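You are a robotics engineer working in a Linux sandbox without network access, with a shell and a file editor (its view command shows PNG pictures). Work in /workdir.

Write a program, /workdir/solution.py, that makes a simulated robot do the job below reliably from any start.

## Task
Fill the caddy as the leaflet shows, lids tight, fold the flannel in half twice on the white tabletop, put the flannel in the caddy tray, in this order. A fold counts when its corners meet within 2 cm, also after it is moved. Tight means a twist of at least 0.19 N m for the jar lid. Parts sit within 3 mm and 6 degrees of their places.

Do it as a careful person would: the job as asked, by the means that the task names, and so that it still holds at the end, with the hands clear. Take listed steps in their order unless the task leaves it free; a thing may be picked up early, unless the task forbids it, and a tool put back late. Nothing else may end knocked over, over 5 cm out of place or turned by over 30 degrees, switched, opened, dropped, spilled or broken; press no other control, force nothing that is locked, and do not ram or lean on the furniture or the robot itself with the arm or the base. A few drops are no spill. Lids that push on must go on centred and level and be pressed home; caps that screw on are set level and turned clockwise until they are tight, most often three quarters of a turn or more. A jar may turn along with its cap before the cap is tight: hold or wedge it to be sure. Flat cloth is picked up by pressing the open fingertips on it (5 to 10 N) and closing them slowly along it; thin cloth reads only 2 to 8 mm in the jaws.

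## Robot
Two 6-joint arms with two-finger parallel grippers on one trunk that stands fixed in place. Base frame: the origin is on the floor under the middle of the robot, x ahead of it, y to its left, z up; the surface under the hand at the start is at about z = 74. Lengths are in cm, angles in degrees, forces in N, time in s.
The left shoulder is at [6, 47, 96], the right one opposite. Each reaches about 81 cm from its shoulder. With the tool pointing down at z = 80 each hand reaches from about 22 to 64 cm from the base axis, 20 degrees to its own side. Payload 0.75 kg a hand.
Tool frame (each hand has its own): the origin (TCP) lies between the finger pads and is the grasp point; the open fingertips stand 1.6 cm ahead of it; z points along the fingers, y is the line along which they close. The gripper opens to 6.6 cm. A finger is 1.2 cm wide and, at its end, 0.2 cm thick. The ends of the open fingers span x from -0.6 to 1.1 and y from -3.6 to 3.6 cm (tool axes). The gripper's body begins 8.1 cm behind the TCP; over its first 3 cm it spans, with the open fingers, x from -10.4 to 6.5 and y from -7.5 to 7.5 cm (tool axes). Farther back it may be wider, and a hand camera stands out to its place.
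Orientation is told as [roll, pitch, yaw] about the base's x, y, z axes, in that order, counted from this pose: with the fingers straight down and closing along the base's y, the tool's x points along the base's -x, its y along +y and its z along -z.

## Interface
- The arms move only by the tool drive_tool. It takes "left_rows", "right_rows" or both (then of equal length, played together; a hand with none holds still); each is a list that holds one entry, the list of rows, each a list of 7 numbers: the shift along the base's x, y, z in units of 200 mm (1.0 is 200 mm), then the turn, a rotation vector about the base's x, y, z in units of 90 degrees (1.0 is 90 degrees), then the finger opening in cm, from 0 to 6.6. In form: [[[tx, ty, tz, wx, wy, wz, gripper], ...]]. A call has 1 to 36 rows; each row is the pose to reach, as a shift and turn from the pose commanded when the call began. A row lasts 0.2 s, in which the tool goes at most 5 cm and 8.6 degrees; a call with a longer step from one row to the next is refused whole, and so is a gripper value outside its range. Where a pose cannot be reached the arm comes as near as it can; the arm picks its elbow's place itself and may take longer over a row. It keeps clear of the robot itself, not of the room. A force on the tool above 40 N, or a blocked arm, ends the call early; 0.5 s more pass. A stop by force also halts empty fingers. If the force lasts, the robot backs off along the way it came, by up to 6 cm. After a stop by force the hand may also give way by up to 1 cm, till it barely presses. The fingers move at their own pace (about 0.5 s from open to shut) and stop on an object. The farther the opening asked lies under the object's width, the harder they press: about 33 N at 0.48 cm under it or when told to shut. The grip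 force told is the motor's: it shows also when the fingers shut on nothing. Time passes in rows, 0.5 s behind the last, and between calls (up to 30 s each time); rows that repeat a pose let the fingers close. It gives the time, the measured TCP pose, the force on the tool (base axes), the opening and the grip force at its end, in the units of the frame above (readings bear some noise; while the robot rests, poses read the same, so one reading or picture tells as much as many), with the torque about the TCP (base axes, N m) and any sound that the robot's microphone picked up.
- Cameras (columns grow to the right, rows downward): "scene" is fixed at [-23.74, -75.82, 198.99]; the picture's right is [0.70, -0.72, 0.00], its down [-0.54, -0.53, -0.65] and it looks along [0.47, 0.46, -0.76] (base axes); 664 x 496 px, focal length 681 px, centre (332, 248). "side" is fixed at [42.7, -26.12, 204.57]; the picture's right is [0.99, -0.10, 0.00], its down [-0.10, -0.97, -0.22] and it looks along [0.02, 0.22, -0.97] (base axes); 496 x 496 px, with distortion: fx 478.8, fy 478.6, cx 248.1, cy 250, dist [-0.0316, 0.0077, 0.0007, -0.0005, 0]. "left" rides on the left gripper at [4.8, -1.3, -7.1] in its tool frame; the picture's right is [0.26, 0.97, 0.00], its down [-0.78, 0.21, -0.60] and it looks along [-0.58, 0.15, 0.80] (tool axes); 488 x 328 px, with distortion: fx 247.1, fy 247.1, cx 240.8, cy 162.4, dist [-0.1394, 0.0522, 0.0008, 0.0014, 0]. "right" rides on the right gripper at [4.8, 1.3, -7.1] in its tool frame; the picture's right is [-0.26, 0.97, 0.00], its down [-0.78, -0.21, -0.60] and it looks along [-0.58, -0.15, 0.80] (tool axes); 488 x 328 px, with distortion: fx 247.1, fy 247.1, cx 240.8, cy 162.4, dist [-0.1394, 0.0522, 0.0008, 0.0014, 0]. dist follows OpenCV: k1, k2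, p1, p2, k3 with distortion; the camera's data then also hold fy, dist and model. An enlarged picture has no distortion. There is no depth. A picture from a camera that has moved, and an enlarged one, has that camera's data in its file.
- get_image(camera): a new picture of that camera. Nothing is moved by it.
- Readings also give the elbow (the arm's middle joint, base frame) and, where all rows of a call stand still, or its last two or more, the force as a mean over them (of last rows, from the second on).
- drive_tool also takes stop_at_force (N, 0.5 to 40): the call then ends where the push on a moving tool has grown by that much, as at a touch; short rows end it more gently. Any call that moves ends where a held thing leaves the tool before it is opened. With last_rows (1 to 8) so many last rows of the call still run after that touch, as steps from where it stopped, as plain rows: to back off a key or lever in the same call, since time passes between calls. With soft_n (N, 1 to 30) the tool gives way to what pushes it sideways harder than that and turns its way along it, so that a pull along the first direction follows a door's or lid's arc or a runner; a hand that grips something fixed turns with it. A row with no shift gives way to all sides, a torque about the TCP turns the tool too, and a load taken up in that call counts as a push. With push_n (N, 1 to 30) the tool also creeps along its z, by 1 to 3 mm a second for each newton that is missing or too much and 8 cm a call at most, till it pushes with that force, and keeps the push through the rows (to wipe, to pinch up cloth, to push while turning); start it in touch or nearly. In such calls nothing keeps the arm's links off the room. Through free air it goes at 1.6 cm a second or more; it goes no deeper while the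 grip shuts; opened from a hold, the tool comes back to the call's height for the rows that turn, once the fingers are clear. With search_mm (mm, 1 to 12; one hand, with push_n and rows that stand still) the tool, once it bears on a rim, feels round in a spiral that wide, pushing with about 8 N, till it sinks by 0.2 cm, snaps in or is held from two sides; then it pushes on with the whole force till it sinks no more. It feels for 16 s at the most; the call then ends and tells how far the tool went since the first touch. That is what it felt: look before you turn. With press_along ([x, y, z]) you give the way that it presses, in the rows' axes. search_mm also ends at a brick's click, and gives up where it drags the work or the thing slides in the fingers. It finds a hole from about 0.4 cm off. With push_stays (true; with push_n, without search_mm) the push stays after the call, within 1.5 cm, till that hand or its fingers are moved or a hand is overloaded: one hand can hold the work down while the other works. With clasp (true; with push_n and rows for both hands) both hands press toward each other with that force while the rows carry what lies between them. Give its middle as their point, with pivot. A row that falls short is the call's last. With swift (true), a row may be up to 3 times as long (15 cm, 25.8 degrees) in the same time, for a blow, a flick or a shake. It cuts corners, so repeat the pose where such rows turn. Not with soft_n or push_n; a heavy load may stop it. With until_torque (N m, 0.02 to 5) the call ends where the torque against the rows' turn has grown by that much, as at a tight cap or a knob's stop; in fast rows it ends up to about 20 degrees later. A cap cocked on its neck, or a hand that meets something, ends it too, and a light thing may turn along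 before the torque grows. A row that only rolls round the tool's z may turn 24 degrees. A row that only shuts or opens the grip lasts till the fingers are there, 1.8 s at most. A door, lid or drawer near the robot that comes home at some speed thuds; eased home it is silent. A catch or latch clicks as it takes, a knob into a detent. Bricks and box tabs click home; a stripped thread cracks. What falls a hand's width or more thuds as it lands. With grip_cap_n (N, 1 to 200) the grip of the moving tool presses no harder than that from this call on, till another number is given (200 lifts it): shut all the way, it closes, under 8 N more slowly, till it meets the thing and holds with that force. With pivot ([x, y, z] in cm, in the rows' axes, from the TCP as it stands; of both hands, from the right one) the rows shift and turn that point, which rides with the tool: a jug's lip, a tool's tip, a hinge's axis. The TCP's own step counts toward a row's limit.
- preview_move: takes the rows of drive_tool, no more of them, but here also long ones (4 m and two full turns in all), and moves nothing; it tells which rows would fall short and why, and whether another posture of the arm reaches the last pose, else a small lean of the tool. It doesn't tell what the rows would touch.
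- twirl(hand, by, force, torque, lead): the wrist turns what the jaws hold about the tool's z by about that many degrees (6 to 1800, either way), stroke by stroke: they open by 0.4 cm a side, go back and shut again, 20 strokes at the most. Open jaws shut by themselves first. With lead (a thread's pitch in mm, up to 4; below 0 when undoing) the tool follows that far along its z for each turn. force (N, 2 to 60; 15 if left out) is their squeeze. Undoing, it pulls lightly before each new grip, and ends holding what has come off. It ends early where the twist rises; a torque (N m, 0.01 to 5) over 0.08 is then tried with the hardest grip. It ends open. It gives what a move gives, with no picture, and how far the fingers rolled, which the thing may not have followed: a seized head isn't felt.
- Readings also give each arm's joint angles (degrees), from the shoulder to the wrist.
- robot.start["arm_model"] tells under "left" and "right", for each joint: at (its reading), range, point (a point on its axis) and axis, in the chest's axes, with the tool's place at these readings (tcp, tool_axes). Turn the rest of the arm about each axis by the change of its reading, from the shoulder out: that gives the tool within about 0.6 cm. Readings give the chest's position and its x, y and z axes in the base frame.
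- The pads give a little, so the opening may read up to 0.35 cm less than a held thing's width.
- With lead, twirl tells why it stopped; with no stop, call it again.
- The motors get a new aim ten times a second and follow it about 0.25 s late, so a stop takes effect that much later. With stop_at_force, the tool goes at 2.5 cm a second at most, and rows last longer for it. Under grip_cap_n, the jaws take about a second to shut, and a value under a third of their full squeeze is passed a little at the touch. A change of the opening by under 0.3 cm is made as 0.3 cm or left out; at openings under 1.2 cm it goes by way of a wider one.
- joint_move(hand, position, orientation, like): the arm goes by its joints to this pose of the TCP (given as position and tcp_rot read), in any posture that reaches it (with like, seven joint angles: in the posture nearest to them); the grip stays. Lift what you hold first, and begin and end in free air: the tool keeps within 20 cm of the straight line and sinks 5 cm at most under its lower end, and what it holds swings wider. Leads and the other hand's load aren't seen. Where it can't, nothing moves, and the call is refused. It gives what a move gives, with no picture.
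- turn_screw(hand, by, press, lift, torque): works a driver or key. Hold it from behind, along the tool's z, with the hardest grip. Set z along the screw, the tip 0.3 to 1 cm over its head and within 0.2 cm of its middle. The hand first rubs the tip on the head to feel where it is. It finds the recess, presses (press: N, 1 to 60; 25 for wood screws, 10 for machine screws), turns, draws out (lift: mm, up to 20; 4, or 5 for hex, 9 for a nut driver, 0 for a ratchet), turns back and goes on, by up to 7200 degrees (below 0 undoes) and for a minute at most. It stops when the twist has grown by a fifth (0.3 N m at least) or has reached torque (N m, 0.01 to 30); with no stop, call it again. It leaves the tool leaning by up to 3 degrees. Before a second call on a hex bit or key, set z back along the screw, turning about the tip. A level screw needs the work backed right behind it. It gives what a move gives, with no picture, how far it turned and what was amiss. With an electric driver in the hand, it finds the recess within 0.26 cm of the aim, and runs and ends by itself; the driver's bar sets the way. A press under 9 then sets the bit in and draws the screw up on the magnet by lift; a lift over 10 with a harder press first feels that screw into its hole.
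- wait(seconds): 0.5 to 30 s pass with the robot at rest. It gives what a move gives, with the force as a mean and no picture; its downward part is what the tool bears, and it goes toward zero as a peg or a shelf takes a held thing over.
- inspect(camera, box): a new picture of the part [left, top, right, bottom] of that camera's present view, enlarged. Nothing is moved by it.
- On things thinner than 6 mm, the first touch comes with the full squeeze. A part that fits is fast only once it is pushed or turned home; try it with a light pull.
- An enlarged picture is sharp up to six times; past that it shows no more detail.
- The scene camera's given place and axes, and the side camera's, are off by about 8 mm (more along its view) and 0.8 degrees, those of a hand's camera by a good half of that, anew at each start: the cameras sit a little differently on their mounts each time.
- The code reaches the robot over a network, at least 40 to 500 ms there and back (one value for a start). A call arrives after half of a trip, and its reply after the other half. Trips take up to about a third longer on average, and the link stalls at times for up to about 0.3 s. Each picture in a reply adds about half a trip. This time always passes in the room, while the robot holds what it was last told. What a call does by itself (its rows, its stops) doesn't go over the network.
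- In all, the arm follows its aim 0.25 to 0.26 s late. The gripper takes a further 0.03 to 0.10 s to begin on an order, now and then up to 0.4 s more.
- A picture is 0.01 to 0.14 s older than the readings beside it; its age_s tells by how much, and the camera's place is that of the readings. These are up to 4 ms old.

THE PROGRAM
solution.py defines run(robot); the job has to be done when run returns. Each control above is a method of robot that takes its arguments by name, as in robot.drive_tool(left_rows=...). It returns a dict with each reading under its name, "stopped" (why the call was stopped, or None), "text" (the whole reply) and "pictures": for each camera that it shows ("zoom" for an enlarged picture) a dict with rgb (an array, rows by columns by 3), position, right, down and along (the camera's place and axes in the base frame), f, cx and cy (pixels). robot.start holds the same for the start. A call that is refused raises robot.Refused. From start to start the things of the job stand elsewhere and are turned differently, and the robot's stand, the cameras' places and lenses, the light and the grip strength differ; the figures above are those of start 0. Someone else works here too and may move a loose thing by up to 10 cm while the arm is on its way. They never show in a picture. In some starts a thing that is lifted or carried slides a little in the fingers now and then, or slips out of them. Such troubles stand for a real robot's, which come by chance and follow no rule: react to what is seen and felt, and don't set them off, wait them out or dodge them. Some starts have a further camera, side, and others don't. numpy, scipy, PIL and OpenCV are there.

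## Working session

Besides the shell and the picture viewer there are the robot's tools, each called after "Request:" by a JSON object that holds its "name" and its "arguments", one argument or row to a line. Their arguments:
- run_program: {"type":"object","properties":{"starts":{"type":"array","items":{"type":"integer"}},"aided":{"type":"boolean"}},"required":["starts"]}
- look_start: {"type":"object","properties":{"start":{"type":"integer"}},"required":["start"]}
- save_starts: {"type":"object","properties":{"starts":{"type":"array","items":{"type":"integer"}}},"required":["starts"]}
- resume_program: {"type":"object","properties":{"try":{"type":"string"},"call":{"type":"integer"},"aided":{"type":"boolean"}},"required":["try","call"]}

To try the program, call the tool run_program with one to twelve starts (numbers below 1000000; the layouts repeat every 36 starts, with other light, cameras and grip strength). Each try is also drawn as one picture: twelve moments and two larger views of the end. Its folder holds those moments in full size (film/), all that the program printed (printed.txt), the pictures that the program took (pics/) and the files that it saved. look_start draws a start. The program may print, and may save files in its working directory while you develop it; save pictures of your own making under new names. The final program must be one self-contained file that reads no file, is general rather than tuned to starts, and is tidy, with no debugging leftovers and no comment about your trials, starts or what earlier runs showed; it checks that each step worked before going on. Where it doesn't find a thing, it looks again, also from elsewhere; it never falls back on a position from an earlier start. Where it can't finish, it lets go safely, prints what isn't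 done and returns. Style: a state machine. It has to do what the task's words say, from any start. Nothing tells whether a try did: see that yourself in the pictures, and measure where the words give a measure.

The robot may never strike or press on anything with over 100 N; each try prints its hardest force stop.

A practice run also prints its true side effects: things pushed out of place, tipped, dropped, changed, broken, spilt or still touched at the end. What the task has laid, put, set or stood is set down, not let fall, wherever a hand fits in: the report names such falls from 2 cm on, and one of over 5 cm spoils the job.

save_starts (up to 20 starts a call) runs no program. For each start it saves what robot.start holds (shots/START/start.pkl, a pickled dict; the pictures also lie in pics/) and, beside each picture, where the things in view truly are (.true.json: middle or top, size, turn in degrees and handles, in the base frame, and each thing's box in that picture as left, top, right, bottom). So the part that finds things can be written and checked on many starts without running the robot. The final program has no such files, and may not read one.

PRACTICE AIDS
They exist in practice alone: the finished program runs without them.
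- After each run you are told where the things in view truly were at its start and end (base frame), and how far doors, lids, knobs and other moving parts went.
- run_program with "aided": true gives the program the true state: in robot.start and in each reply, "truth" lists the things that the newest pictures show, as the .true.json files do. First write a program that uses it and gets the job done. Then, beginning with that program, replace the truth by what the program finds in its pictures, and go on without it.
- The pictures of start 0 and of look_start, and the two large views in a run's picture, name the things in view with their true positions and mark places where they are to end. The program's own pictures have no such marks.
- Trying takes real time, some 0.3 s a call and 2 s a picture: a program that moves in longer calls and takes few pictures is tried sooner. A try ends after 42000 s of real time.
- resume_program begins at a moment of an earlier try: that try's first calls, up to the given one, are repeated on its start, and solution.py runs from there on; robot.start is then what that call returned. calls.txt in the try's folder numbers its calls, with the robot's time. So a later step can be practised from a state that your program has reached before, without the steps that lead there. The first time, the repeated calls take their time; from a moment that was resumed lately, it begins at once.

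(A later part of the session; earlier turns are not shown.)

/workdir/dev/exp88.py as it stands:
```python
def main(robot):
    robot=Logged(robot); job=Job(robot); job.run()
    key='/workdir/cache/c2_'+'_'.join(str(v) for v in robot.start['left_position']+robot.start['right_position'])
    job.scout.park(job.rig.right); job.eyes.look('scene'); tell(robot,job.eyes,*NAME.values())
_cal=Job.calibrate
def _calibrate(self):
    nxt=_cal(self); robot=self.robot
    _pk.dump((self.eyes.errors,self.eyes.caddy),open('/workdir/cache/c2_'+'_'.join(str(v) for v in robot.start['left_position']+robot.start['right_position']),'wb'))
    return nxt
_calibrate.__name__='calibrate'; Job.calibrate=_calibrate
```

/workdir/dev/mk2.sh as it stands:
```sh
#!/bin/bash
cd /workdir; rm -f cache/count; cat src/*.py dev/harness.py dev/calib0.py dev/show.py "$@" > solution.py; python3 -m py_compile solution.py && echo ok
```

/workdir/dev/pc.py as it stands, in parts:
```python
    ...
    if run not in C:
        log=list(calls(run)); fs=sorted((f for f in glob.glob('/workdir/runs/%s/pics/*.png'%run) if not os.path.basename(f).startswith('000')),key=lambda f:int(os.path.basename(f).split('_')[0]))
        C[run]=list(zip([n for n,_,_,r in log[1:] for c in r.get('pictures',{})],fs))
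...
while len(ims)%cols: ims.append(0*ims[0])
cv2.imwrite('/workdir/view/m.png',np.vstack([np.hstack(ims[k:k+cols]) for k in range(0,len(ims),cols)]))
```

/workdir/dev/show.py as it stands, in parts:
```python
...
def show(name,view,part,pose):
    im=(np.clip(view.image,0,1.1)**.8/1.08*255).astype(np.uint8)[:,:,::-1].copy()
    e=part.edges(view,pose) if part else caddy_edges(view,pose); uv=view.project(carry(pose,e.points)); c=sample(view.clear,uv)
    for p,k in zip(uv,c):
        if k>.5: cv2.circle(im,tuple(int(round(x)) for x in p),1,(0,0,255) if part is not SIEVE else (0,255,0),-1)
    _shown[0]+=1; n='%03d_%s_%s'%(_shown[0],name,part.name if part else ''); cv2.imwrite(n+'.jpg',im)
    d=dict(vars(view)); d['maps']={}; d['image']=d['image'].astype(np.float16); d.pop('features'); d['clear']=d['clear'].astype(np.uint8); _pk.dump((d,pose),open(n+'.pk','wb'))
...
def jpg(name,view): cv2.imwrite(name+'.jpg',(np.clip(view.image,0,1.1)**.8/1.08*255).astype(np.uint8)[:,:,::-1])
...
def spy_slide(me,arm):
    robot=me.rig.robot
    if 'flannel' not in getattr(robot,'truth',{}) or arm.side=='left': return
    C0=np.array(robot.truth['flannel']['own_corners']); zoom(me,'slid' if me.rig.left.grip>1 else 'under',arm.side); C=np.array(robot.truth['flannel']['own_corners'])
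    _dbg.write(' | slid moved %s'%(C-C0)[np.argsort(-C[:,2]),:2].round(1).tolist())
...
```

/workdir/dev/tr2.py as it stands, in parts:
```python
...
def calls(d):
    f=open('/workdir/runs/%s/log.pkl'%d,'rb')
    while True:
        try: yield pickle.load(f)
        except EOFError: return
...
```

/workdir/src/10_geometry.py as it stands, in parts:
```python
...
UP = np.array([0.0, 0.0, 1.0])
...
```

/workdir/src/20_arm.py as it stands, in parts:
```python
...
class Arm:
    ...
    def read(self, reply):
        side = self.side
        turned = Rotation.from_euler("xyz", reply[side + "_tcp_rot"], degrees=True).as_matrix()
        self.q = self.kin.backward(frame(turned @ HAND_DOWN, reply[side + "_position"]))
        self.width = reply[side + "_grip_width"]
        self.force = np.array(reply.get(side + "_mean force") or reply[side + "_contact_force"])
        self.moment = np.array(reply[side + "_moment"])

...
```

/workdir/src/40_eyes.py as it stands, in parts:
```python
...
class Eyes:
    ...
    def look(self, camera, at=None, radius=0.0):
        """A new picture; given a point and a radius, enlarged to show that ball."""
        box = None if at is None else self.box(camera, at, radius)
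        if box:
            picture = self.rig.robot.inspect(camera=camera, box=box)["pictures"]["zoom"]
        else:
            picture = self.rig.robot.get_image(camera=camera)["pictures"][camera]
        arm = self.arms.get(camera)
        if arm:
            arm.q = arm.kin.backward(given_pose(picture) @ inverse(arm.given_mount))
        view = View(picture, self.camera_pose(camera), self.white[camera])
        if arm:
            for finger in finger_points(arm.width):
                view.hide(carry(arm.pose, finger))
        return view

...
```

```bash
cd /workdir && cat src/60_handling.py src/62_fitting.py src/37_parts.py
```

```text
# ---------------------------------------------------------------- handling the parts

PAD = np.array([0.0, 0.0, 0.9])
Plan = namedtuple("Plan", "score lean pick_yaw place_yaw")

# What a part is set into or onto, and the height of that rim above the part's seat.
HOSTS = {SIEVE: (JAR, 5.2), LID: (JAR, 1.1), CAP: (BOTTLE, 1.3)}


def grasp_pose(part, foot, yaw, lean):
    """The hand's pose for holding an upright part; lean tips the hand about its closing axis."""
    rotation = hand_rotation(yaw, lean)
    return frame(rotation, foot + (part.hold + 0.7 + 0.5 * math.sin(abs(lean))) * UP - rotation @ PAD)


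def opening_for(part, room):
    return min(Arm.OPEN, part.width + 2 * room)


class Handler:
    """Picks parts up and sets them down on the table."""

    def __init__(self, rig, eyes, bench, scout):
        self.rig, self.eyes, self.bench, self.scout = rig, eyes, bench, scout
        self.held = None
        self.way_back = None
        self.on_top = None
        self.failed_picks = []

    def best_yaw(self, arm, part, foot, lean, obstacles):
        """The score and yaw of the hand's freest approach to a part that stands there."""
        options = [(-9.0, 0.0)]
        for turned in np.radians(np.arange(-150, 151, 15)):
            yaw = arm.bearing(foot) + turned
            pose = grasp_pose(part, foot, yaw, lean)
            if arm.reaches(pose, 28) and arm.reaches(shifted(pose, 11 * UP), 15):
                gap = min(hand_gap(carry(inverse(pose), obstacles), opening_for(part, 0.8)),
                          self.bench.room_gap(pose), 1.8)
                failures = sum(tried[:2] == (arm, part) and length(tried[2] - foot) < 2 and abs(tried[3] - yaw) < 0.6
                               for tried in self.failed_picks)
                options.append((gap - 0.15 * abs(turned) - 1.5 * abs(lean) - 0.6 * failures, yaw))
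        return max(options)

    def around_seat(self, part):
        return self.bench.obstacles([part, SIEVE, *HOSTS.get(part, ())[:1]], False)

    def plan(self, arm, part, source, target=None):
        """The best way for a hand to take the part from source to a spot on the table or to its seat."""
        around = self.bench.obstacles([part])
        there = around if target is not None else self.around_seat(part)
        plans = []
        for lean in np.radians([0] if part in (SIEVE, LID) and target is None else [0, 12, -12, 24]):
            scores, yaws = zip(self.best_yaw(arm, part, source, lean, around),
                               self.best_yaw(arm, part, self.bench.seat(part) if target is None else target, lean, there))
            plans.append(Plan(min(scores), lean, *yaws))
            if min(scores) > 1.2:
                break
        return max(plans)

    def staging(self, part):
        """A spot where the left hand can leave the part for the right one, and the left hand's plan."""
        options = []
        for spot in self.bench.free_spots(part)[:60:3]:
            plan = self.plan(self.rig.left, part, self.bench.loose[part], spot)
            options.append((min(plan.score, self.plan(self.rig.right, part, spot).score), -len(options), spot, plan))
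            if options[-1][0] > 0.9:
                break
        if not options or max(options)[0] < -0.3:
            raise Trouble(f"no way to hand the {part.name} over")
        return max(options)[2:]

    def grip(self, arm, part, plan):
        """Close the fingers on the part, after a close look has shown where exactly it stands."""
        rig, foot = self.rig, self.bench.loose[part]
        above = (part.top - part.hold + 2.0) * UP
        self.failed_picks.append((arm, part, foot, plan.pick_yaw))
        self.scout.park(rig.other(arm))
        self.scout.travel(arm, shifted(grasp_pose(part, foot, plan.pick_yaw, plan.lean), above), grip=Arm.OPEN)
        view = self.eyes.look(arm.side, foot + part.top / 2 * UP, part.radius + part.top / 4 + 1.5)
        fit = fit_standing(view, part, foot, 1.2, 0.4)
        dbg('pick', arm.side, part.name, np.array(plan), 'fit', fit.pose[:3, 3] - foot, fit.support, fit.count)  #dbg
        show('pick', view, part, fit.pose)  #dbg
        if not convinces(fit, part, True):
            raise Trouble(f"the {part.name} is not where it was")
        foot = view.on_level(view.project(fit.pose[:3, 3]), max(fit.pose[2, 3], TABLE_Z - 0.25))
        self.bench.put(part, foot)
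        goal = grasp_pose(part, foot, plan.pick_yaw, plan.lean)
        rig.move(arm, shifted(goal, above - 0.8 * UP), pace=1.0, grip=opening_for(part, 0.8))
        rig.move(arm, shifted(goal, 0.5 * UP), pace=1.3)
        miss = rig.settle(arm, goal, PAD[2], 0.1, 3)
        rig.set_grip(arm, part.width - 0.3, 4)
        rig.set_grip(arm, 0.0)
        dbg('gripped', arm.width, miss, arm.place - goal[:3, 3])  #dbg
        if abs(arm.width - part.width + 0.15) > 0.45:
            raise Trouble(f"the {part.name} is not in the jaws")
        self.held = inverse(arm.pose) @ frame(None, foot)
        self.held[1, 3] = 0.0
        self.way_back = (arm, part, foot, plan._replace(place_yaw=plan.pick_yaw))
        del self.bench.loose[part]

    def lift(self, arm, part):
        self.rig.move(arm, shifted(arm.pose, 2.5 * UP), pace=1.2)
        self.check_hold(arm, part, self.eyes.look(arm.side))
        self.failed_picks.pop()

    def check_hold(self, arm, part, view):
        """Measure how the part sits in the fingers; it may have slid since the last look."""
        if arm.width < 0.3:
            raise Trouble(f"the {part.name} slipped out of the fingers")
        pad = arm.pose @ frame(None, PAD)

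        def refit(pose, reaches):
            return fit_model([view], part.edges, lambda v: pad @ nudge([*v, 0.0]) @ inverse(pad) @ pose,
                             [0.2, 0.08, 0.3, 0.7, 2.0], reaches)

        before = arm.pose @ self.held
        fit = refit(before, (14, 9, 6, 4, 3, 2))
        dbg('hold', part.name, arm.width, fit.values, fit.spread, fit.support, fit.count)  #dbg
        if fit.support < 0.75:
            slid = max((fit_model([view], part.edges, lambda v, s=slide: before @ frame(None, v - s * UP),
                                  [0.04, 0.04, 0.2], (6, 4, 2)) for slide in np.arange(0, 2.5, 0.4)), key=merit)
            if before[2, 3] - slid.pose[2, 3] > 0.35:
                dbg('SLID', part.name, before[2, 3] - slid.pose[2, 3], merit(fit), merit(slid), merit(refit(slid.pose, (9, 6, 4, 3, 2))))  #dbg
                fit = max(fit, refit(slid.pose, (9, 6, 4, 3, 2)), key=merit)
        show('hold', view, part, fit.pose)  #dbg
        if fit.support > 0.4 and fit.count > 12:
            self.held = inverse(arm.pose) @ fit.pose
        elif abs(arm.width - part.width + 0.15) > 0.45:
            raise Trouble(f"the {part.name} has shifted in the fingers")

    def look_past(self, arm, part):
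        """A picture in which the held part is measured and then ruled out."""
        view = self.eyes.look(arm.side)
        self.check_hold(arm, part, view)
        view.hide(carry(arm.pose @ self.held, part.outline), 3)
        return view

    def hand_for(self, foot, plan):
        """The hand's pose that stands the held part upright on that point."""
        rotation = hand_rotation(plan.place_yaw, plan.lean)
        tilt = swing(rotation @ self.held[:3, 2], UP)
        if length(tilt) > math.radians(1.5):
            rotation = turn(tilt) @ rotation
        return frame(rotation, foot - rotation @ self.held[:3, 3])

    def bring(self, arm, foot, plan):
        """Carry the held part, clear of all others, until its foot is at that point."""
        goal = self.hand_for(foot, plan)
        self.scout.travel(arm, goal, goal[2, 3] - foot[2] + TABLE_Z + 12.0, pace=3.0)

    def let_go(self, arm, part, room):
        """Ease the force off, open the fingers a little and draw them straight up, off the part."""
        opening = opening_for(part, room)
        self.rig.play({arm: np.linspace(arm.q + arm.lag, arm.at_ease, 4)[1:]})
        self.held = None
        for _ in range(3):
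            if not self.rig.play({arm: [arm.at_ease] * 4}, {arm: np.linspace(min(arm.width + 0.3, opening), opening, 3)}):
                break
        self.rig.move(arm, shifted(arm.pose, (part.top - part.hold + 2.5) * UP), pace=1.3)

    def set_down(self, arm, part, spot, plan):
        self.bring(arm, spot + 2.0 * UP, plan)
        self.check_hold(arm, part, self.eyes.look(arm.side))
        goal = self.hand_for(spot, plan)
        self.rig.move(arm, shifted(goal, 0.6 * UP), pace=0.8)
        above = self.rig.press(arm, shifted(goal, -0.2 * UP), 3.0, 0.3)
        dbg('set_down', above - 0.2, arm.force)  #dbg
        self.bench.put(part, carry(arm.pose, self.held[:3, 3]))
        self.let_go(arm, part, 0.8)

    def put_back(self):
        """Stand a part that is still in the fingers where it was taken from."""
        if self.held is not None and self.way_back[0].width > max(self.way_back[0].grip, 0.3):
            self.set_down(*self.way_back)
        self.held = None
class Fitter(Handler):
    """Seats the parts in the caddy, with the right hand."""

    TIGHT = 0.22
    ROLL = 24.0
    NUDGES = 0.14 * np.array([(0, 0), (0, 0), (1, 0), (-1, 0), (0, 1), (0, -1)])

    def approach(self, arm, part, plan):
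        """Carry the part over its seat, wherever the caddy now stands; returns the plan that suits."""
        for _ in range(3):
            self.bring(arm, at_height(self.bench.seat(part), TABLE_Z + 13.0 + 2.0 * (part is CAP)), plan)
            if self.scout.caddy_view(self.look_past(arm, part), self.eyes.caddy):
                return plan
            self.scout.find_caddy(lambda: self.look_past(arm, part))
            score, yaw = self.best_yaw(arm, part, self.bench.seat(part), plan.lean, self.around_seat(part))
            if score < 0:
                raise Trouble(f"the {part.name}'s seat cannot be reached with this grip")
            plan = plan._replace(place_yaw=yaw)
        raise Trouble("the caddy is not where it was")

    def refit_caddy(self, view, part):
        """The caddy's pose as a close picture shows it around the part's seat."""
        self.bench.hide_parts(view)
        about = frame(None, self.bench.seat(part))
        fit = fit_model([view], caddy_edges, lambda v: about @ nudge(v) @ inverse(about) @ self.eyes.caddy,
                        [0.2, 0.2, 0.12, 0.3, 0.3, 0.3], (8, 6, 4, 3, 2))
        dbg('low', fit.values, fit.spread, fit.support, fit.count)  #dbg
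        show('caddy', view, None, fit.pose)  #dbg
        if fit.support < 0.5:
            raise Trouble("the caddy is not where it was")
        return fit.pose

    def enter(self, arm, part, plan):
        """Lower the part past the rim of its seat; returns the hand's pose for the seated part."""
        rig, rim = self.rig, HOSTS.get(part, (None, CADDY_TOP - HOLE_FLOOR))[1]
        for nudged in self.NUDGES:
            rig.move(arm, self.hand_for(self.bench.seat(part) + (rim + 2.2) * UP, plan), pace=2.0)
            seat = carry(self.refit_caddy(self.look_past(arm, part), part), SEATS[part])
            goal = self.hand_for(seat + rot_z(plan.place_yaw)[:, :2] @ nudged, plan)
            rig.move(arm, shifted(goal, (rim + 0.9) * UP), pace=1.2)
            miss = rig.settle(arm, shifted(goal, (rim + 0.4) * UP), self.held[2, 3])
            above = rig.press(arm, shifted(goal, (rim - 0.8) * UP), 0.0, 0.35)
            dbg('enter', part.name, miss, above, carry(arm.pose, self.held[:3, 3]) - seat, arm.force)  #dbg
            if above < (0.62 if part is LID else 0.3):
                return goal
            rig.move(arm, shifted(arm.pose, 1.2 * UP), pace=0.8)
        raise Trouble(f"the {part.name} does not go into its seat")

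    def insert(self, arm, part, plan):
        """Take the held part to its seat and leave it there, a lid or cap tight."""
        goal = self.enter(arm, part, self.approach(arm, part, plan))
        if part is LID:
            self.catch_thread(arm, goal)
        else:
            # The fingers have room to open in the jar's mouth only while their tips are just inside it.
            clear = self.bench.seat(part)[2] + part.hold + 0.6 - carry(goal, TIP)[2]
            rise, force = {SIEVE: (max(clear, 0.3), 0.0), CAP: (-0.2, 12.0)}.get(part, (-0.2, 4.0))
            above = self.rig.press(arm, shifted(goal, rise * UP), force, 0.7)
            dbg('down', above, rise, arm.place - goal[:3, 3], arm.force)  #dbg
            if above > (0.6 if part is SIEVE else 1.1):
                raise Trouble(f"the {part.name} is stuck on its way down")
        top = carry(goal, self.held[:3, 3]) + part.top * UP
        self.bench.seated.append(part)
        self.on_top = frame(goal[:3, :3], top - goal[:3, :3] @ TIP)
        self.let_go(arm, part, 0.22 if part is SIEVE else 0.6)

    def bear(self, arm, pose, push, wanted, roll=0.0):
        """Bear down in line with the pose, rolling the wrist; returns the push that comes nearer the wanted force."""
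        q = arm.joints_for(frame(pose[:3, :3], at_height(pose[:3, 3], arm.place[2])))
        command = np.append(arm.pressing(q + arm.slack(q)[0], push)[:5], arm.q[5])
        stop = self.rig.play({arm: [command + step * np.eye(6)[5] for step in np.radians(np.linspace(0, roll, 4)[1:])]})
        dbg('bear', push, roll, 'tau', -arm.moment @ arm.pose[:3, 2], arm.force, arm.place - pose[:3, 3], (stop or '')[:40], spin(self.rig.robot))  #dbg
        if stop:
            raise Trouble(stop)
        return float(np.clip(push + 0.5 * (wanted - arm.force[2]), wanted, 1.7 * wanted + 4.0))

    def catch_thread(self, arm, seated):
        push = 22.0
        for _ in range(min(6, int((165 - math.degrees(arm.q[5])) / self.ROLL))):
            push = self.bear(arm, seated, push, 15.0, self.ROLL)

    def tighten_lid(self):
        """Turn the lid clockwise under the fingertips, whose push holds the jar until the lid is tight."""
        rig, arm, twists = self.rig, self.rig.right, []
        begin = arm.pose_at(np.append(arm.joints_for(self.on_top)[:5], math.radians(-160)))
        for _ in range(5):
            self.scout.travel(arm, shifted(begin, 1.5 * UP), begin[2, 3] + 1.5, grip=4.2)
            rig.settle(arm, shifted(begin, 1.0 * UP), TIP[2], 0.08, 3)
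            rig.press(arm, begin, 10.0)
            push, tight = 38.0, False
            while arm.q[5] < math.radians(140) and not tight:
                push = self.bear(arm, begin, push, 29.0, self.ROLL)
                twists.append(-arm.moment @ arm.pose[:3, 2])
                tight = len(twists) * self.ROLL > 560 and np.mean(twists[-5:]) > self.TIGHT
            rig.move(arm, shifted(arm.pose, (3.0 if tight else 1.2) * UP), pace=1.0)
            if tight:
                return
        raise Trouble("the lid does not get tight")

    def press_cap(self):
        """Press the cap home with the shut fingertips."""
        rig, arm = self.rig, self.rig.right
        self.scout.travel(arm, shifted(self.on_top, 1.5 * UP), self.on_top[2, 3] + 1.5, grip=0.0, pace=1.5)
        rig.settle(arm, shifted(self.on_top, 0.8 * UP), TIP[2], 0.1, 3)
        rig.press(arm, shifted(self.on_top, -0.2 * UP), 12.0)
        push = 28.0
        for _ in range(8):
            push = self.bear(arm, self.on_top, push, 35.0)
            if arm.force[2] > 31.0:
                return rig.move(arm, shifted(self.on_top, 3.0 * UP), pace=1.0)
        raise Trouble("the cap could not be pressed firmly")

    def is_seated(self, part):
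        """Look, from just above it, whether the part sits where it belongs."""
        arm, seat = self.rig.right, self.bench.seat(part)
        if arm.grip < Arm.OPEN:
            self.rig.set_grip(arm, Arm.OPEN)
        view = self.eyes.look(arm.side)
        hidden = 3.4 if part is SIEVE else CADDY_TOP - SEATS[part][2]
        fit = fit_model([view], lambda *seen: part.edges(*seen, hidden), lambda v: frame(None, seat) @ nudge([*v, 0.0]),
                        [0.3, 0.3, 0.4, 2.0, 2.0], (10, 6, 4, 3, 2))
        show('done', view, part, fit.pose)  #dbg
        off = fit.pose[:3, 3] - carry(self.refit_caddy(view, part), SEATS[part])
        dbg('seated', part.name, off, fit.values[3:], fit.spread, fit.support, fit.count)  #dbg
        return (fit.support > 0.25 and length(off[:2]) < 0.4 and length(fit.values[3:]) < 5.0
                and off[2] < (0.25 if part in (LID, CAP) else 0.45))
# ---------------------------------------------------------------- the loose parts

class Part:
    """A round part, described from the middle of its foot upward.

    Each entry of the profile is a radius, a height and the material of the
    surface up to the next entry (None where its look varies). The fingertips
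    hold it at the height hold, where the jaws read width.
    """

    def __init__(self, name, colour, hold, width, *profile):
        self.name, self.colour, self.hold, self.width = name, colour, hold, width
        self.radii, self.heights = np.array([entry[:2] for entry in profile], float).T
        self.heights += 1e-3 * np.arange(len(profile))
        self.materials = np.array([entry[2] or "?" for entry in profile[:-1]] + [""])
        self.radius, self.top = self.radii.max(), self.heights.max()
        levels = np.linspace(0, len(profile) - 1, 4 * len(profile) - 3)
        rings = {(round(np.interp(k, range(len(profile)), self.radii), 1),
                  round(2 * np.interp(k, range(len(profile)), self.heights)) / 2) for k in levels}
        self.skin = np.vstack([with_height(circle(round(5 * r) + 4) * r, min(z, self.top)) for r, z in sorted(rings)])
        self.outline = np.vstack([with_height(circle(10) * 1.06 * r, z)
                                  for r, z in zip(self.radii, self.heights) if r > 0.5])

    def first_hit(self, eye, points):
        """For rays from the eye: where they meet the part (1 is at the point), and what material."""
        rise, way = np.diff(self.heights), (points - eye)[:, None]
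        slope = np.diff(self.radii) / rise
        r0, r1 = self.radii[:-1] + slope * (eye[2] - self.heights[:-1]), slope * way[..., 2]
        a, b = (way[..., :2] ** 2).sum(-1) - r1 ** 2, way[..., :2] @ eye[:2] - r0 * r1
        square = b * b - a * (eye[:2] @ eye[:2] - r0 ** 2)
        far = (np.multiply.outer([-1, 1], np.sqrt(np.maximum(square, 0))) - b) / np.where(a == 0, 1e-9, a)
        share = (eye[2] + far * way[..., 2] - self.heights[:-1]) / rise
        far = np.where((square >= 0) & (share >= 0) & (share <= 1), far, np.inf).min(0)
        return far.min(1), self.materials[np.where(np.isfinite(far.min(1)), far.argmin(1), -1)]

    def contours(self, eye):
        """Points, with their tangents, on the profile's circles and on the outlines of its walls."""
        points, along = [], []
        for k, (r, z) in enumerate(zip(self.radii, self.heights)):
            if r > 0.2:
                ring = circle(round(16 * r) + 16)
                points.append(with_height(ring * r, z))
                along.append(np.cross(UP, with_height(ring, 0.0)))
            if k and abs(z - self.heights[k - 1]) > 0.4:
                slope = (r - self.radii[k - 1]) / (z - self.heights[k - 1])
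                cosine = (r + slope * (eye[2] - z)) / max(length(eye[:2]), 1e-6)
                for side in (-1, 1) if abs(cosine) < 1 else ():
                    out = toward(heading(eye) + side * math.acos(cosine))
                    ends = out * self.radii[k - 1:k + 1, None] + UP * self.heights[k - 1:k + 1, None]
                    line = np.linspace(*ends, round(3 * length(ends[1] - ends[0])) + 3)[1:-1]
                    points.append(line)
                    along.append(np.tile(unit(ends[1] - ends[0]), (len(line), 1)))
        return np.vstack(points), np.vstack(along)

    def edges(self, view, pose, lowest=0.0):
        """The part's edges, from that height up, that this camera can see."""
        eye = carry(inverse(pose), view.eye)
        points, along = self.contours(eye)
        across, distance = unit(np.cross(along, points - eye)), length(points - eye)
        pixel = across * (distance / view.focal[0])[:, None]
        (inner, outer), further = ([self.first_hit(eye, points + side * step * pixel)[1] for side in (-1, 1)]
                                   for step in (0.2, 1.2))
        keep = (((self.first_hit(eye, points)[0] - 1) * distance > -0.1) & (inner != outer)
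                & (inner == further[0]) & (outer == further[1]) & (inner != "?") & (outer != "?")
                & (points[:, 2] >= lowest))
        swap = inner == ""
        return Edges(points[keep], along[keep], np.where(swap[:, None], -across, across)[keep],
                     np.where(swap, outer, inner)[keep], np.where(swap, inner, outer)[keep])


JAR = Part("jar", "shade", 2.8, 5.2,
           (0, 0, "grey"), (2.52, 0, "grey"), (2.6, 0.1, "grey"), (2.6, 4.35, "white"), (2.42, 4.6, "grey"),
           (2.42, 5.6, "white"), (2.17, 5.6, "grey"), (2.17, 0.3, "grey"), (0, 0.3, None))
SIEVE = Part("sieve", "red", 3.8, 1.36,
             (0, 0, "red"), (1.85, 0, "red"), (1.93, 1.4, "red"), (1.8, 1.47, "red"), (0.3, 0.3, "red"),
             (0.3, 3.45, "red"), (0.68, 3.45, "red"), (0.68, 4.6, "red"), (0.58, 4.7, "red"), (0, 4.7, None))
LID = Part("lid", "deep teal", 0.35, 5.6,
           (0, 0, "teal"), (2.8, 0, "teal"), (2.8, 1.4, "teal"), (2.7, 1.5, "teal"), (0, 1.5, None))
BOTTLE = Part("bottle", "deep blue", 4.6, 3.2,
              (0, 0, "blue"), (1.5, 0, "blue"), (1.6, 0.12, "blue"), (1.6, 2.9, None), (1.6, 5.9, "blue"),
              (1.6, 6.9, "blue"), (1.48, 7.25, "blue"), (1.15, 7.55, "blue"), (0.8, 7.6, "light"),
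              (0.8, 8.3, "light"), (0.3, 8.3, "light"), (0.24, 9.0, "light"), (0, 9.0, None))
CAP = Part("cap", "deep yellow", 0.45, 2.2,
           (0, 0, "yellow"), (1.1, 0, "yellow"), (1.1, 1.78, "yellow"), (0.98, 1.9, "yellow"), (0, 1.9, None))
LOUPE = Part("loupe", "black", 3.2, 4.1,
             (0, 0, "slate"), (1.5, 0, "slate"), (1.5, 1.75, None), (1.5, 2.25, "slate"), (1.52, 2.4, "slate"),
             (2.05, 4.3, "slate"), (2.0, 4.4, "slate"), (1.85, 4.4, None), (0, 1.0, None))
BRUSH = Part("brush", "beech", 3.4, 1.6,
             (0, 0, "beech"), (0.7, 0, "beech"), (0.8, 0.15, "beech"), (0.8, 5.4, "beech"), (0.68, 5.85, None),
             (0.66, 7.15, "black"), (0.82, 9.0, "black"), (0, 9.1, None))
PARTS = (JAR, SIEVE, LID, BOTTLE, CAP, LOUPE, BRUSH)


def colour_blobs(view, part):
    """Pixel positions of patches that have the part's colour and about its size, the largest first."""
    mask = (view.material(part.colour) * view.clear > 0.5).astype(np.uint8)
    mask = cv2.morphologyEx(mask, cv2.MORPH_CLOSE, np.ones((3, 3), np.uint8))
    _, _, stats, middles = cv2.connectedComponentsWithStats(mask)
    places = view.on_level(middles[1:], TABLE_Z + part.top / 2)
    areas = stats[1:, cv2.CC_STAT_AREA] * (length(places - view.eye) / view.focal[0]) ** 2
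    whole = part.radius * (2 * part.top + math.pi * part.radius)
    return [places[k] for k in np.argsort(-areas) if 0.02 * whole < areas[k] < 2.5 * whole]


def fit_standing(view, part, place, doubt, height_doubt=0.12):
    """Fit the upright part near a place that is off by up to doubt cm."""
    pose = frame(None, place)
    reach = view.focal[0] * doubt / length(place + part.top / 2 * UP - view.eye)
    if reach > 8:
        middle = place + part.top / 2 * UP
        shift = best_shift(view, pose, part.edges(view, pose), reach)
        pose = shifted(pose, view.on_level(view.project(middle) + shift, middle[2]) - middle)
    reaches = [r for r in (12, 8, 5) if r < reach / 2] + [4, 3, 2]
    return fit_model([view], part.edges, lambda v: shifted(pose, v), [1.0, 1.0, height_doubt], reaches)


def convinces(fit, part, expected=False):
    """Whether enough of the part's edges were found; shadows easily pass for the white jar's."""
    return fit.support > (0.27 if expected else 0.58 if part is JAR else 0.42) and fit.count >= (60 if part is JAR else 15)


def merit(fit):
    return fit.support * fit.count ** 0.5
```

```bash
cd /workdir && for s in 10008 10013 10011; do echo $s; awk 'NR>485{d=$2-p; printf "%s:%s%.1f ", $1, ($4=="drive_tool"?"":"*"), d} {p=$2}' runs/155_start$s/calls.txt; echo; done; ls runs/155_start10008/film
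```

```text
10008
486:4.4 487:*0.1 488:*0.1 489:1.5 490:1.2 491:1.2 492:1.2 493:1.2 494:1.8 495:1.4 496:8.3 497:3.6 498:2.1 499:6.1 500:2.0 501:2.0 502:4.8 503:4.4 504:*0.1 505:4.6 506:1.6 507:1.2 508:1.2 509:1.2 510:1.3 511:2.0 512:1.3 513:6.3 514:2.2 515:4.4 516:3.8 517:*0.1 518:1.9 519:*0.0 520:4.7 521:*0.2 522:3.0 523:1.8 524:1.3 525:1.2 526:1.2 527:1.3 528:1.8 529:1.4 530:2.0 531:1.2 532:1.6 533:4.8 534:2.6 535:2.1 536:1.0 537:1.2 538:2.2 539:1.2 540:2.0 541:1.2 542:2.0 543:4.8 544:4.0 545:*0.1 546:1.6 547:*0.1 548:4.6 549:*0.1 550:3.1 551:1.8 552:1.2 553:1.2 554:1.1 555:1.9 556:1.4 557:1.8 558:1.2 559:1.6 560:4.8 561:2.6 562:2.2 563:1.0 564:1.2 565:2.2 566:1.1 567:2.0 568:1.2 569:2.0 570:4.8 571:4.0 572:*0.1 573:1.7 574:*0.1 575:4.6 576:*0.1 577:3.1 578:1.8 579:1.2 580:2.1 581:1.4 582:1.8 583:1.2 584:1.6 585:5.0 586:2.6 587:2.2 588:1.0 589:6.8 590:2.2 591:1.2 592:2.0 593:1.2 594:1.8 595:4.8 596:4.1 597:*0.1 598:1.6 599:*0.1 600:4.7 601:*0.1 602:3.2 603:1.8 604:1.2 605:1.2 606:2.0 607:1.4 608:1.8 609:1.2 610:1.6 611:4.8 612:2.6 613:2.2 614:1.0 615:6.2 616:2.3 617:1.0 618:2.0 619:1.2 620:2.0 
10013
486:1.9 487:1.5 488:6.3 489:3.7 490:2.1 491:6.2 492:2.1 493:2.1 494:5.1 495:4.3 496:*0.2 497:5.7 498:1.6 499:1.3 500:1.3 501:1.3 502:1.3 503:2.2 504:1.5 505:6.3 506:2.3 507:4.8 508:3.8 509:*0.2 510:1.8 511:*0.2 512:5.4 513:*0.1 514:3.2 515:1.9 516:1.4 517:1.2 518:1.3 519:1.9 520:1.5 521:2.2 522:1.4 523:1.9 524:4.9 525:2.7 526:2.3 527:1.3 528:1.9 529:2.2 530:1.8 531:2.1 532:1.7 533:1.9 534:5.2 535:4.1 536:*0.1 537:2.0 538:*0.2 539:5.2 540:*0.2 541:3.2 542:2.0 543:1.3 544:2.3 545:1.6 546:1.9 547:1.3 548:1.9 549:4.9 550:2.7 551:2.3 552:1.1 553:1.9 554:2.3 555:1.9 556:2.1 557:1.7 558:1.9 559:5.1 560:4.1 561:*0.3 562:1.8 563:*0.2 564:5.2 565:*0.2 566:3.2 567:1.9 568:1.3 569:1.3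 570:2.1 571:1.5 572:1.9 573:1.3 574:1.9 575:4.9 576:2.7 577:2.3 578:1.1 579:1.3 580:2.3 581:1.7 582:2.1 583:1.7 584:1.9 585:5.2 586:4.1 587:*0.2 588:1.7 589:*0.2 590:5.1 591:*0.2 592:3.2 593:1.9 594:1.3 595:1.3 596:1.4 597:2.1 598:1.5 599:1.9 600:1.2 601:1.9 602:5.0 603:3.2 604:2.3 605:1.1 606:1.6 607:2.2 608:1.8 609:2.1 610:1.7 611:2.1 
10011
486:3.7 487:2.4 488:6.2 489:2.2 490:2.1 491:5.0 492:4.4 493:*0.2 494:5.3 495:1.6 496:1.4 497:1.4 498:1.3 499:1.3 500:2.0 501:1.5 502:6.4 503:2.6 504:4.8 505:3.9 506:*0.2 507:1.8 508:*0.3 509:5.1 510:*0.2 511:3.2 512:2.0 513:1.3 514:2.1 515:1.6 516:1.9 517:1.3 518:1.9 519:5.0 520:2.8 521:2.3 522:1.1 523:1.8 524:2.3 525:1.4 526:2.1 527:1.3 528:2.0 529:5.3 530:4.1 531:*0.2 532:1.9 533:*0.2 534:5.2 535:*0.2 536:3.3 537:1.9 538:1.3 539:1.4 540:1.3 541:1.9 542:1.6 543:1.9 544:1.3 545:1.9 546:4.8 547:2.7 548:2.4 549:3.5 550:2.1 551:2.0 552:1.3 553:1.9 554:5.2 555:2.7 556:2.6 557:4.4 558:2.9 559:*0.2 560:2.2 561:4.0 562:2.5 563:2.6 564:2.1 565:5.3 566:6.8 567:2.3 568:*0.2 569:2.1 570:1.6 571:1.4 572:1.3 573:1.3 574:1.4 575:1.9 576:1.6 577:3.3 578:2.3 579:2.4 580:*0.2 581:2.3 582:*0.3 583:5.5 584:*0.2 585:2.6 586:1.8 587:1.1 588:1.4 589:1.3 590:1.4 591:2.0 592:1.5 593:1.7 594:1.4 595:1.7 596:7.7 597:2.7 598:2.4 599:4.4 600:5.1 601:4.0 602:*0.3 603:4.1 604:3.5 605:5.6 606:2.1 607:2.2 608:3.3 609:*0.2 610:1.7 611:*0.3 
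00_0s.png
01_39s.png
02_85s.png
03_125s.png
04_176s.png
05_245s.png
06_338s.png
07_468s.png
08_647s.png
09_760s.png
10_897s.png
11_1025s.png
```

```bash
cd /workdir && awk 'NR>385 && NR<500{d=$2-p; printf "%s:%s%.1f ", $1, ($4=="drive_tool"?"":"*"), d} {p=$2}' runs/155_start10015/calls.txt; echo; cat > dev/pk.py <<'Q'
"""pk.py height cols RUN:call,call -> view/m.png, for runs without a log (pictures matched through calls.txt)"""
import sys,glob,os,cv2,numpy as np
H,cols=int(sys.argv[1]),int(sys.argv[2]); ims=[]
for a in sys.argv[3:]:
    run,n=a.split(':'); fs=sorted((f for f in glob.glob('/workdir/runs/%s/pics/*.png'%run) if not os.path.basename(f).startswith('000')),key=lambda f:int(os.path.basename(f).split('_')[0]))
    ks=[int(l.split()[0]) for l in open('/workdir/runs/%s/calls.txt'%run) if 'get_image' in l or 'inspect' in l]
    for k in n.split(','):
        k,f=next((m,f) for m,f in zip(ks,fs) if m>=int(k)); im=cv2.imread(f); im=cv2.resize(im,(int(H*1.49),H),interpolation=cv2.INTER_CUBIC)
        cv2.putText(im,'%s:%d %s'%(run.split('start')[1],k,os.path.basename(f)[:-4]),(4,16),0,.55,(0,255,255),1); ims.append(im)
while len(ims)%cols: ims.append(0*ims[0])
cv2.imwrite('/workdir/view/m.png',np.vstack([np.hstack(ims[k:k+cols]) for k in range(0,len(ims),cols)]))
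Q
awk 'NR>45 && NR<95{d=$2-p; printf "%s:%s%.1f ", $1, ($4=="drive_tool"?"":"*"), d} {p=$2}' runs/155_start10017/calls.txt
```

```text
386:1.1 387:1.2 388:*0.1 389:1.6 390:*0.1 391:1.8 392:*0.1 393:1.1 394:2.0 395:1.2 396:1.7 397:1.5 398:1.2 399:*0.1 400:6.0 401:*0.1 402:1.4 403:1.8 404:1.2 405:1.6 406:2.4 407:3.7 408:5.2 409:*0.1 410:3.1 411:*0.1 412:1.1 413:2.1 414:1.2 415:1.2 416:1.2 417:1.6 418:1.5 419:1.3 420:*0.1 421:7.9 422:0.8 423:*0.1 424:2.0 425:*0.1 426:1.2 427:1.2 428:1.2 429:1.3 430:1.3 431:1.2 432:1.8 433:1.0 434:1.2 435:*0.1 436:1.2 437:1.2 438:1.2 439:1.3 440:1.2 441:1.8 442:1.0 443:1.0 444:*0.1 445:1.2 446:1.3 447:1.2 448:1.8 449:1.0 450:1.0 451:*0.1 452:1.3 453:1.2 454:1.2 455:1.2 456:1.3 457:1.3 458:1.2 459:1.8 460:1.0 461:1.0 462:*0.1 463:1.2 464:1.2 465:1.2 466:1.9 467:1.0 468:1.0 469:*0.2 470:1.2 471:1.3 472:1.2 473:1.2 474:1.8 475:1.0 476:7.8 477:1.6 478:*0.1 479:1.4 480:2.0 481:1.2 482:1.7 483:2.4 484:1.4 485:1.2 486:2.6 487:*0.1 488:1.8 489:*0.1 490:3.5 491:2.2 492:*0.1 493:2.1 494:*0.1 495:1.5 496:*0.0 497:1.5 498:*0.1 499:1.9 
46:2.9 47:*0.3 48:2.3 49:*0.4 50:2.2 51:*0.4 52:3.0 53:*0.3 54:2.4 55:*0.4 56:1.4 57:1.9 58:3.7 59:*0.3 60:2.5 61:*0.3 62:4.2 63:3.1 64:*0.3 65:2.9 66:*0.3 67:2.4 68:*0.4 69:2.2 70:*0.4 71:2.6 72:*0.3 73:2.6 74:*0.3 75:2.8 76:*0.3 77:3.3 78:*0.3 79:3.2 80:*0.3 81:3.0 82:*0.3 83:3.2 84:*0.4 85:3.2 86:*0.3 87:2.4 88:*0.4 89:4.1 90:3.3 91:*0.3 92:2.9 93:*0.3 94:2.3 
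```

```bash
cd /workdir && python3 dev/pk.py 250 4 155_start10015:411,420,423,425,435,469,478,487 155_start10017:59,61,74,76
```

```text
(no output)
```

View /workdir/view/m.png

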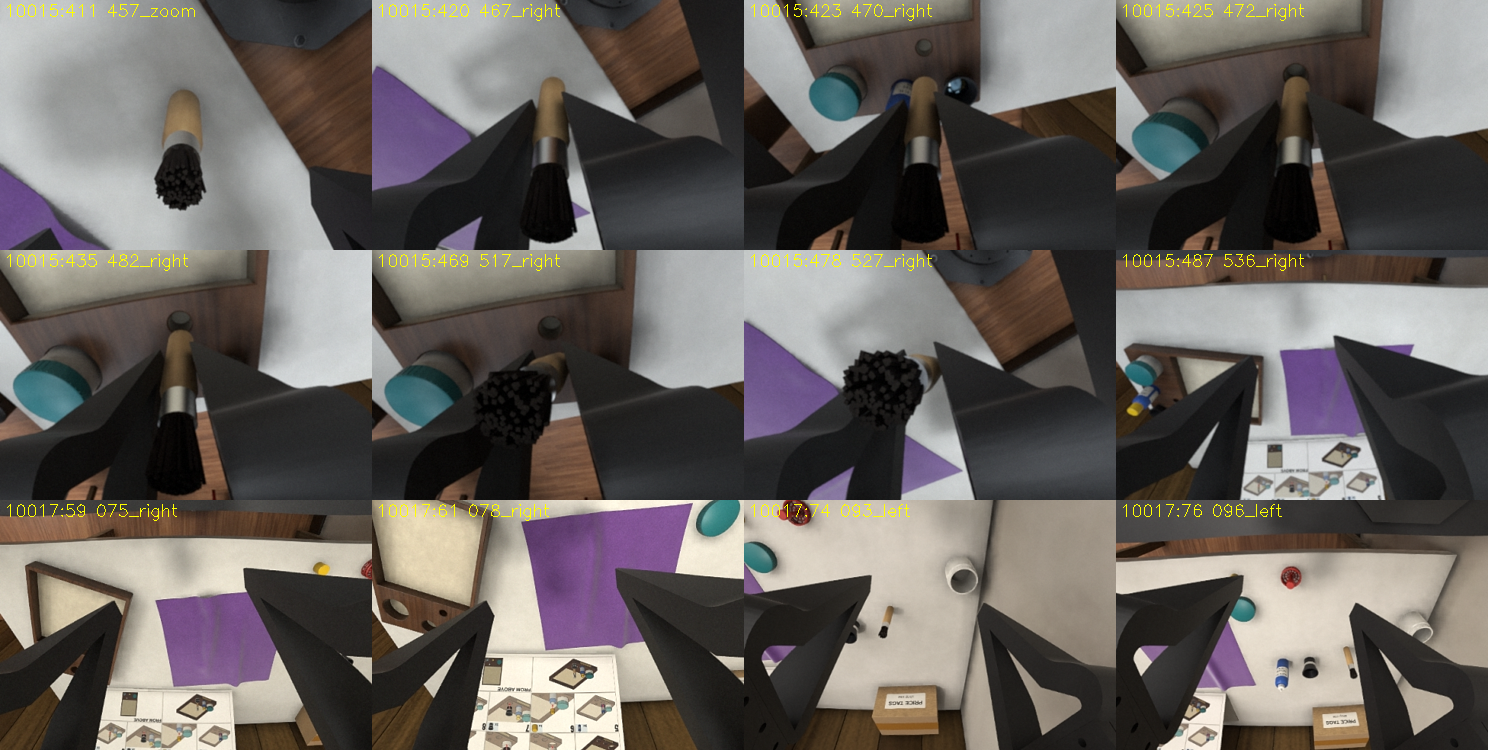

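```bash
cd /workdir && sed -n 40,72p dev/show.py | cut -c1-260; python3 - <<'Q'
p='dev/show.py'; s=open(p).read()
s=s.replace("""    if 'flannel' not in getattr(robot,'truth',{}) or arm.side=='left': return
""","""    if arm.side=='left':
        me.nl=getattr(me,'nl',0)+1; jpg('lslid%d'%me.nl,me.eyes.look('right',arm.tip-2*UP,6)); return
    if 'flannel' not in getattr(robot,'truth',{}): return
""")
open(p,'w').write(s)
Q
dev/mk2.sh dev/exp88.py
```

```text
    if isinstance(what,Arm): zoom(me,label,what.side)
    elif label in('back','laid','end','hang','tray'): zoom(me,label,at=R.tip*[1,1,0]+[{'back':10}.get(label,-5),6*(label!='tray'),75],r=17)
    elif label in('L','R','mid'): me.eyes.look('right')
    C=np.array(robot.truth['flannel']['own_corners']); f=lambda v:' '.join('%.1f'%x for x in v)
    if label=='begin':
        i=np.argsort(C[:,0]); me._o=[*sorted(i[:2],key=lambda k:-C[k,2]),*sorted(i[2:],key=lambda k:-C[k,2])]; me._T=C[me._o]; _dbg.write('\nF2'); return
    C=C[me._o]; Q,E=C[:2].mean(0),C[2:].mean(0)
    if label in('grip','ramp'): s='%.2f Q %s'%(L.width,f((Q-me._T[:2].mean(0))[:2]))
    elif label=='clamp': s='%.2f Q-tip %s d %s'%(R.width,f(Q-R.tip),f(C[0]-C[1]))
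    elif label=='back': s='E %s'%f(E[:2])
    elif label=='seen': s='err %s yaw %.0f'%(f((what.corners[3]-E)[:2]),math.degrees(heading(-what.inward(LEFT)))); me._E=E
    elif label in('laid','mid'): s='Q-tip %s Emoved %s missL %s missR %s'%(f(Q-R.tip),f((E-me._E)[:2]),*(f(a.tip-carry(what[a],TIP)) for a in (L,R))); me._R=R.tip
    elif label in 'LR': s='Q-E %s Em %s Rm %s'%(f(Q-E),f((E-me._E)[:2]),f(R.tip-me._R))
    else: s='SPREAD %.2f Q-E %s Emoved %s'%(length(C[:,None]-C).max(),f(Q-E),f((E-me._E)[:2]))
    _dbg.write(' | %s %s'%(label,s)+'\n'*(label=='end')); _dbg.flush()
def spy_stow(me,label,what):
    robot=me.rig.robot; R=me.rig.right
    if 'flannel' not in getattr(robot,'truth',{}): return
    zoom(me,label,'right') if label=='scoop' else zoom(me,label,at=R.tip*[1,1,0]+[0,0,78],r=18)
    C=np.array(robot.truth['flannel']['own_corners']); f=lambda v:' '.join('%.1f'%x for x in v)
    if label=='scoop': me._u=np.argsort(-C[:,2])
    C=C[me._u]
    if label=='scoop': s='%.2f pushed %s'%(R.width,f((C-what.spot(FAR,0))@what.inward(NEAR)))
    elif label=='hang': s='%.1f true %s'%(what,f(R.tip[2]-C[:,2]))
    else: c=robot.truth['caddy']; P=table_pose(*c['centre'][:2],c['yaw']); D=C-carry(P,[*TRAY_MIDDLE,0]); s='SPREAD %.2f along %s side %s z %.1f'%(length(C[:,None]-C).max(),f(-D@what),f(D@np.cross(UP,what)),C[:,2].max()-74)
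    _dbg.write(' | %s %s'%(label,s)+'\n'*(label=='tray')); _dbg.flush()
def spy_slide(me,arm):
    robot=me.rig.robot
    if 'flannel' not in getattr(robot,'truth',{}) or arm.side=='left': return
    C0=np.array(robot.truth['flannel']['own_corners']); zoom(me,'slid' if me.rig.left.grip>1 else 'under',arm.side); C=np.array(robot.truth['flannel']['own_corners'])
    _dbg.write(' | slid moved %s'%(C-C0)[np.argsort(-C[:,2]),:2].round(1).tolist())
def spy_strip(me,arm):
    jpg('strip',me.eyes.look(arm.side)); T=getattr(me.rig.robot,'truth',{})
ok
```

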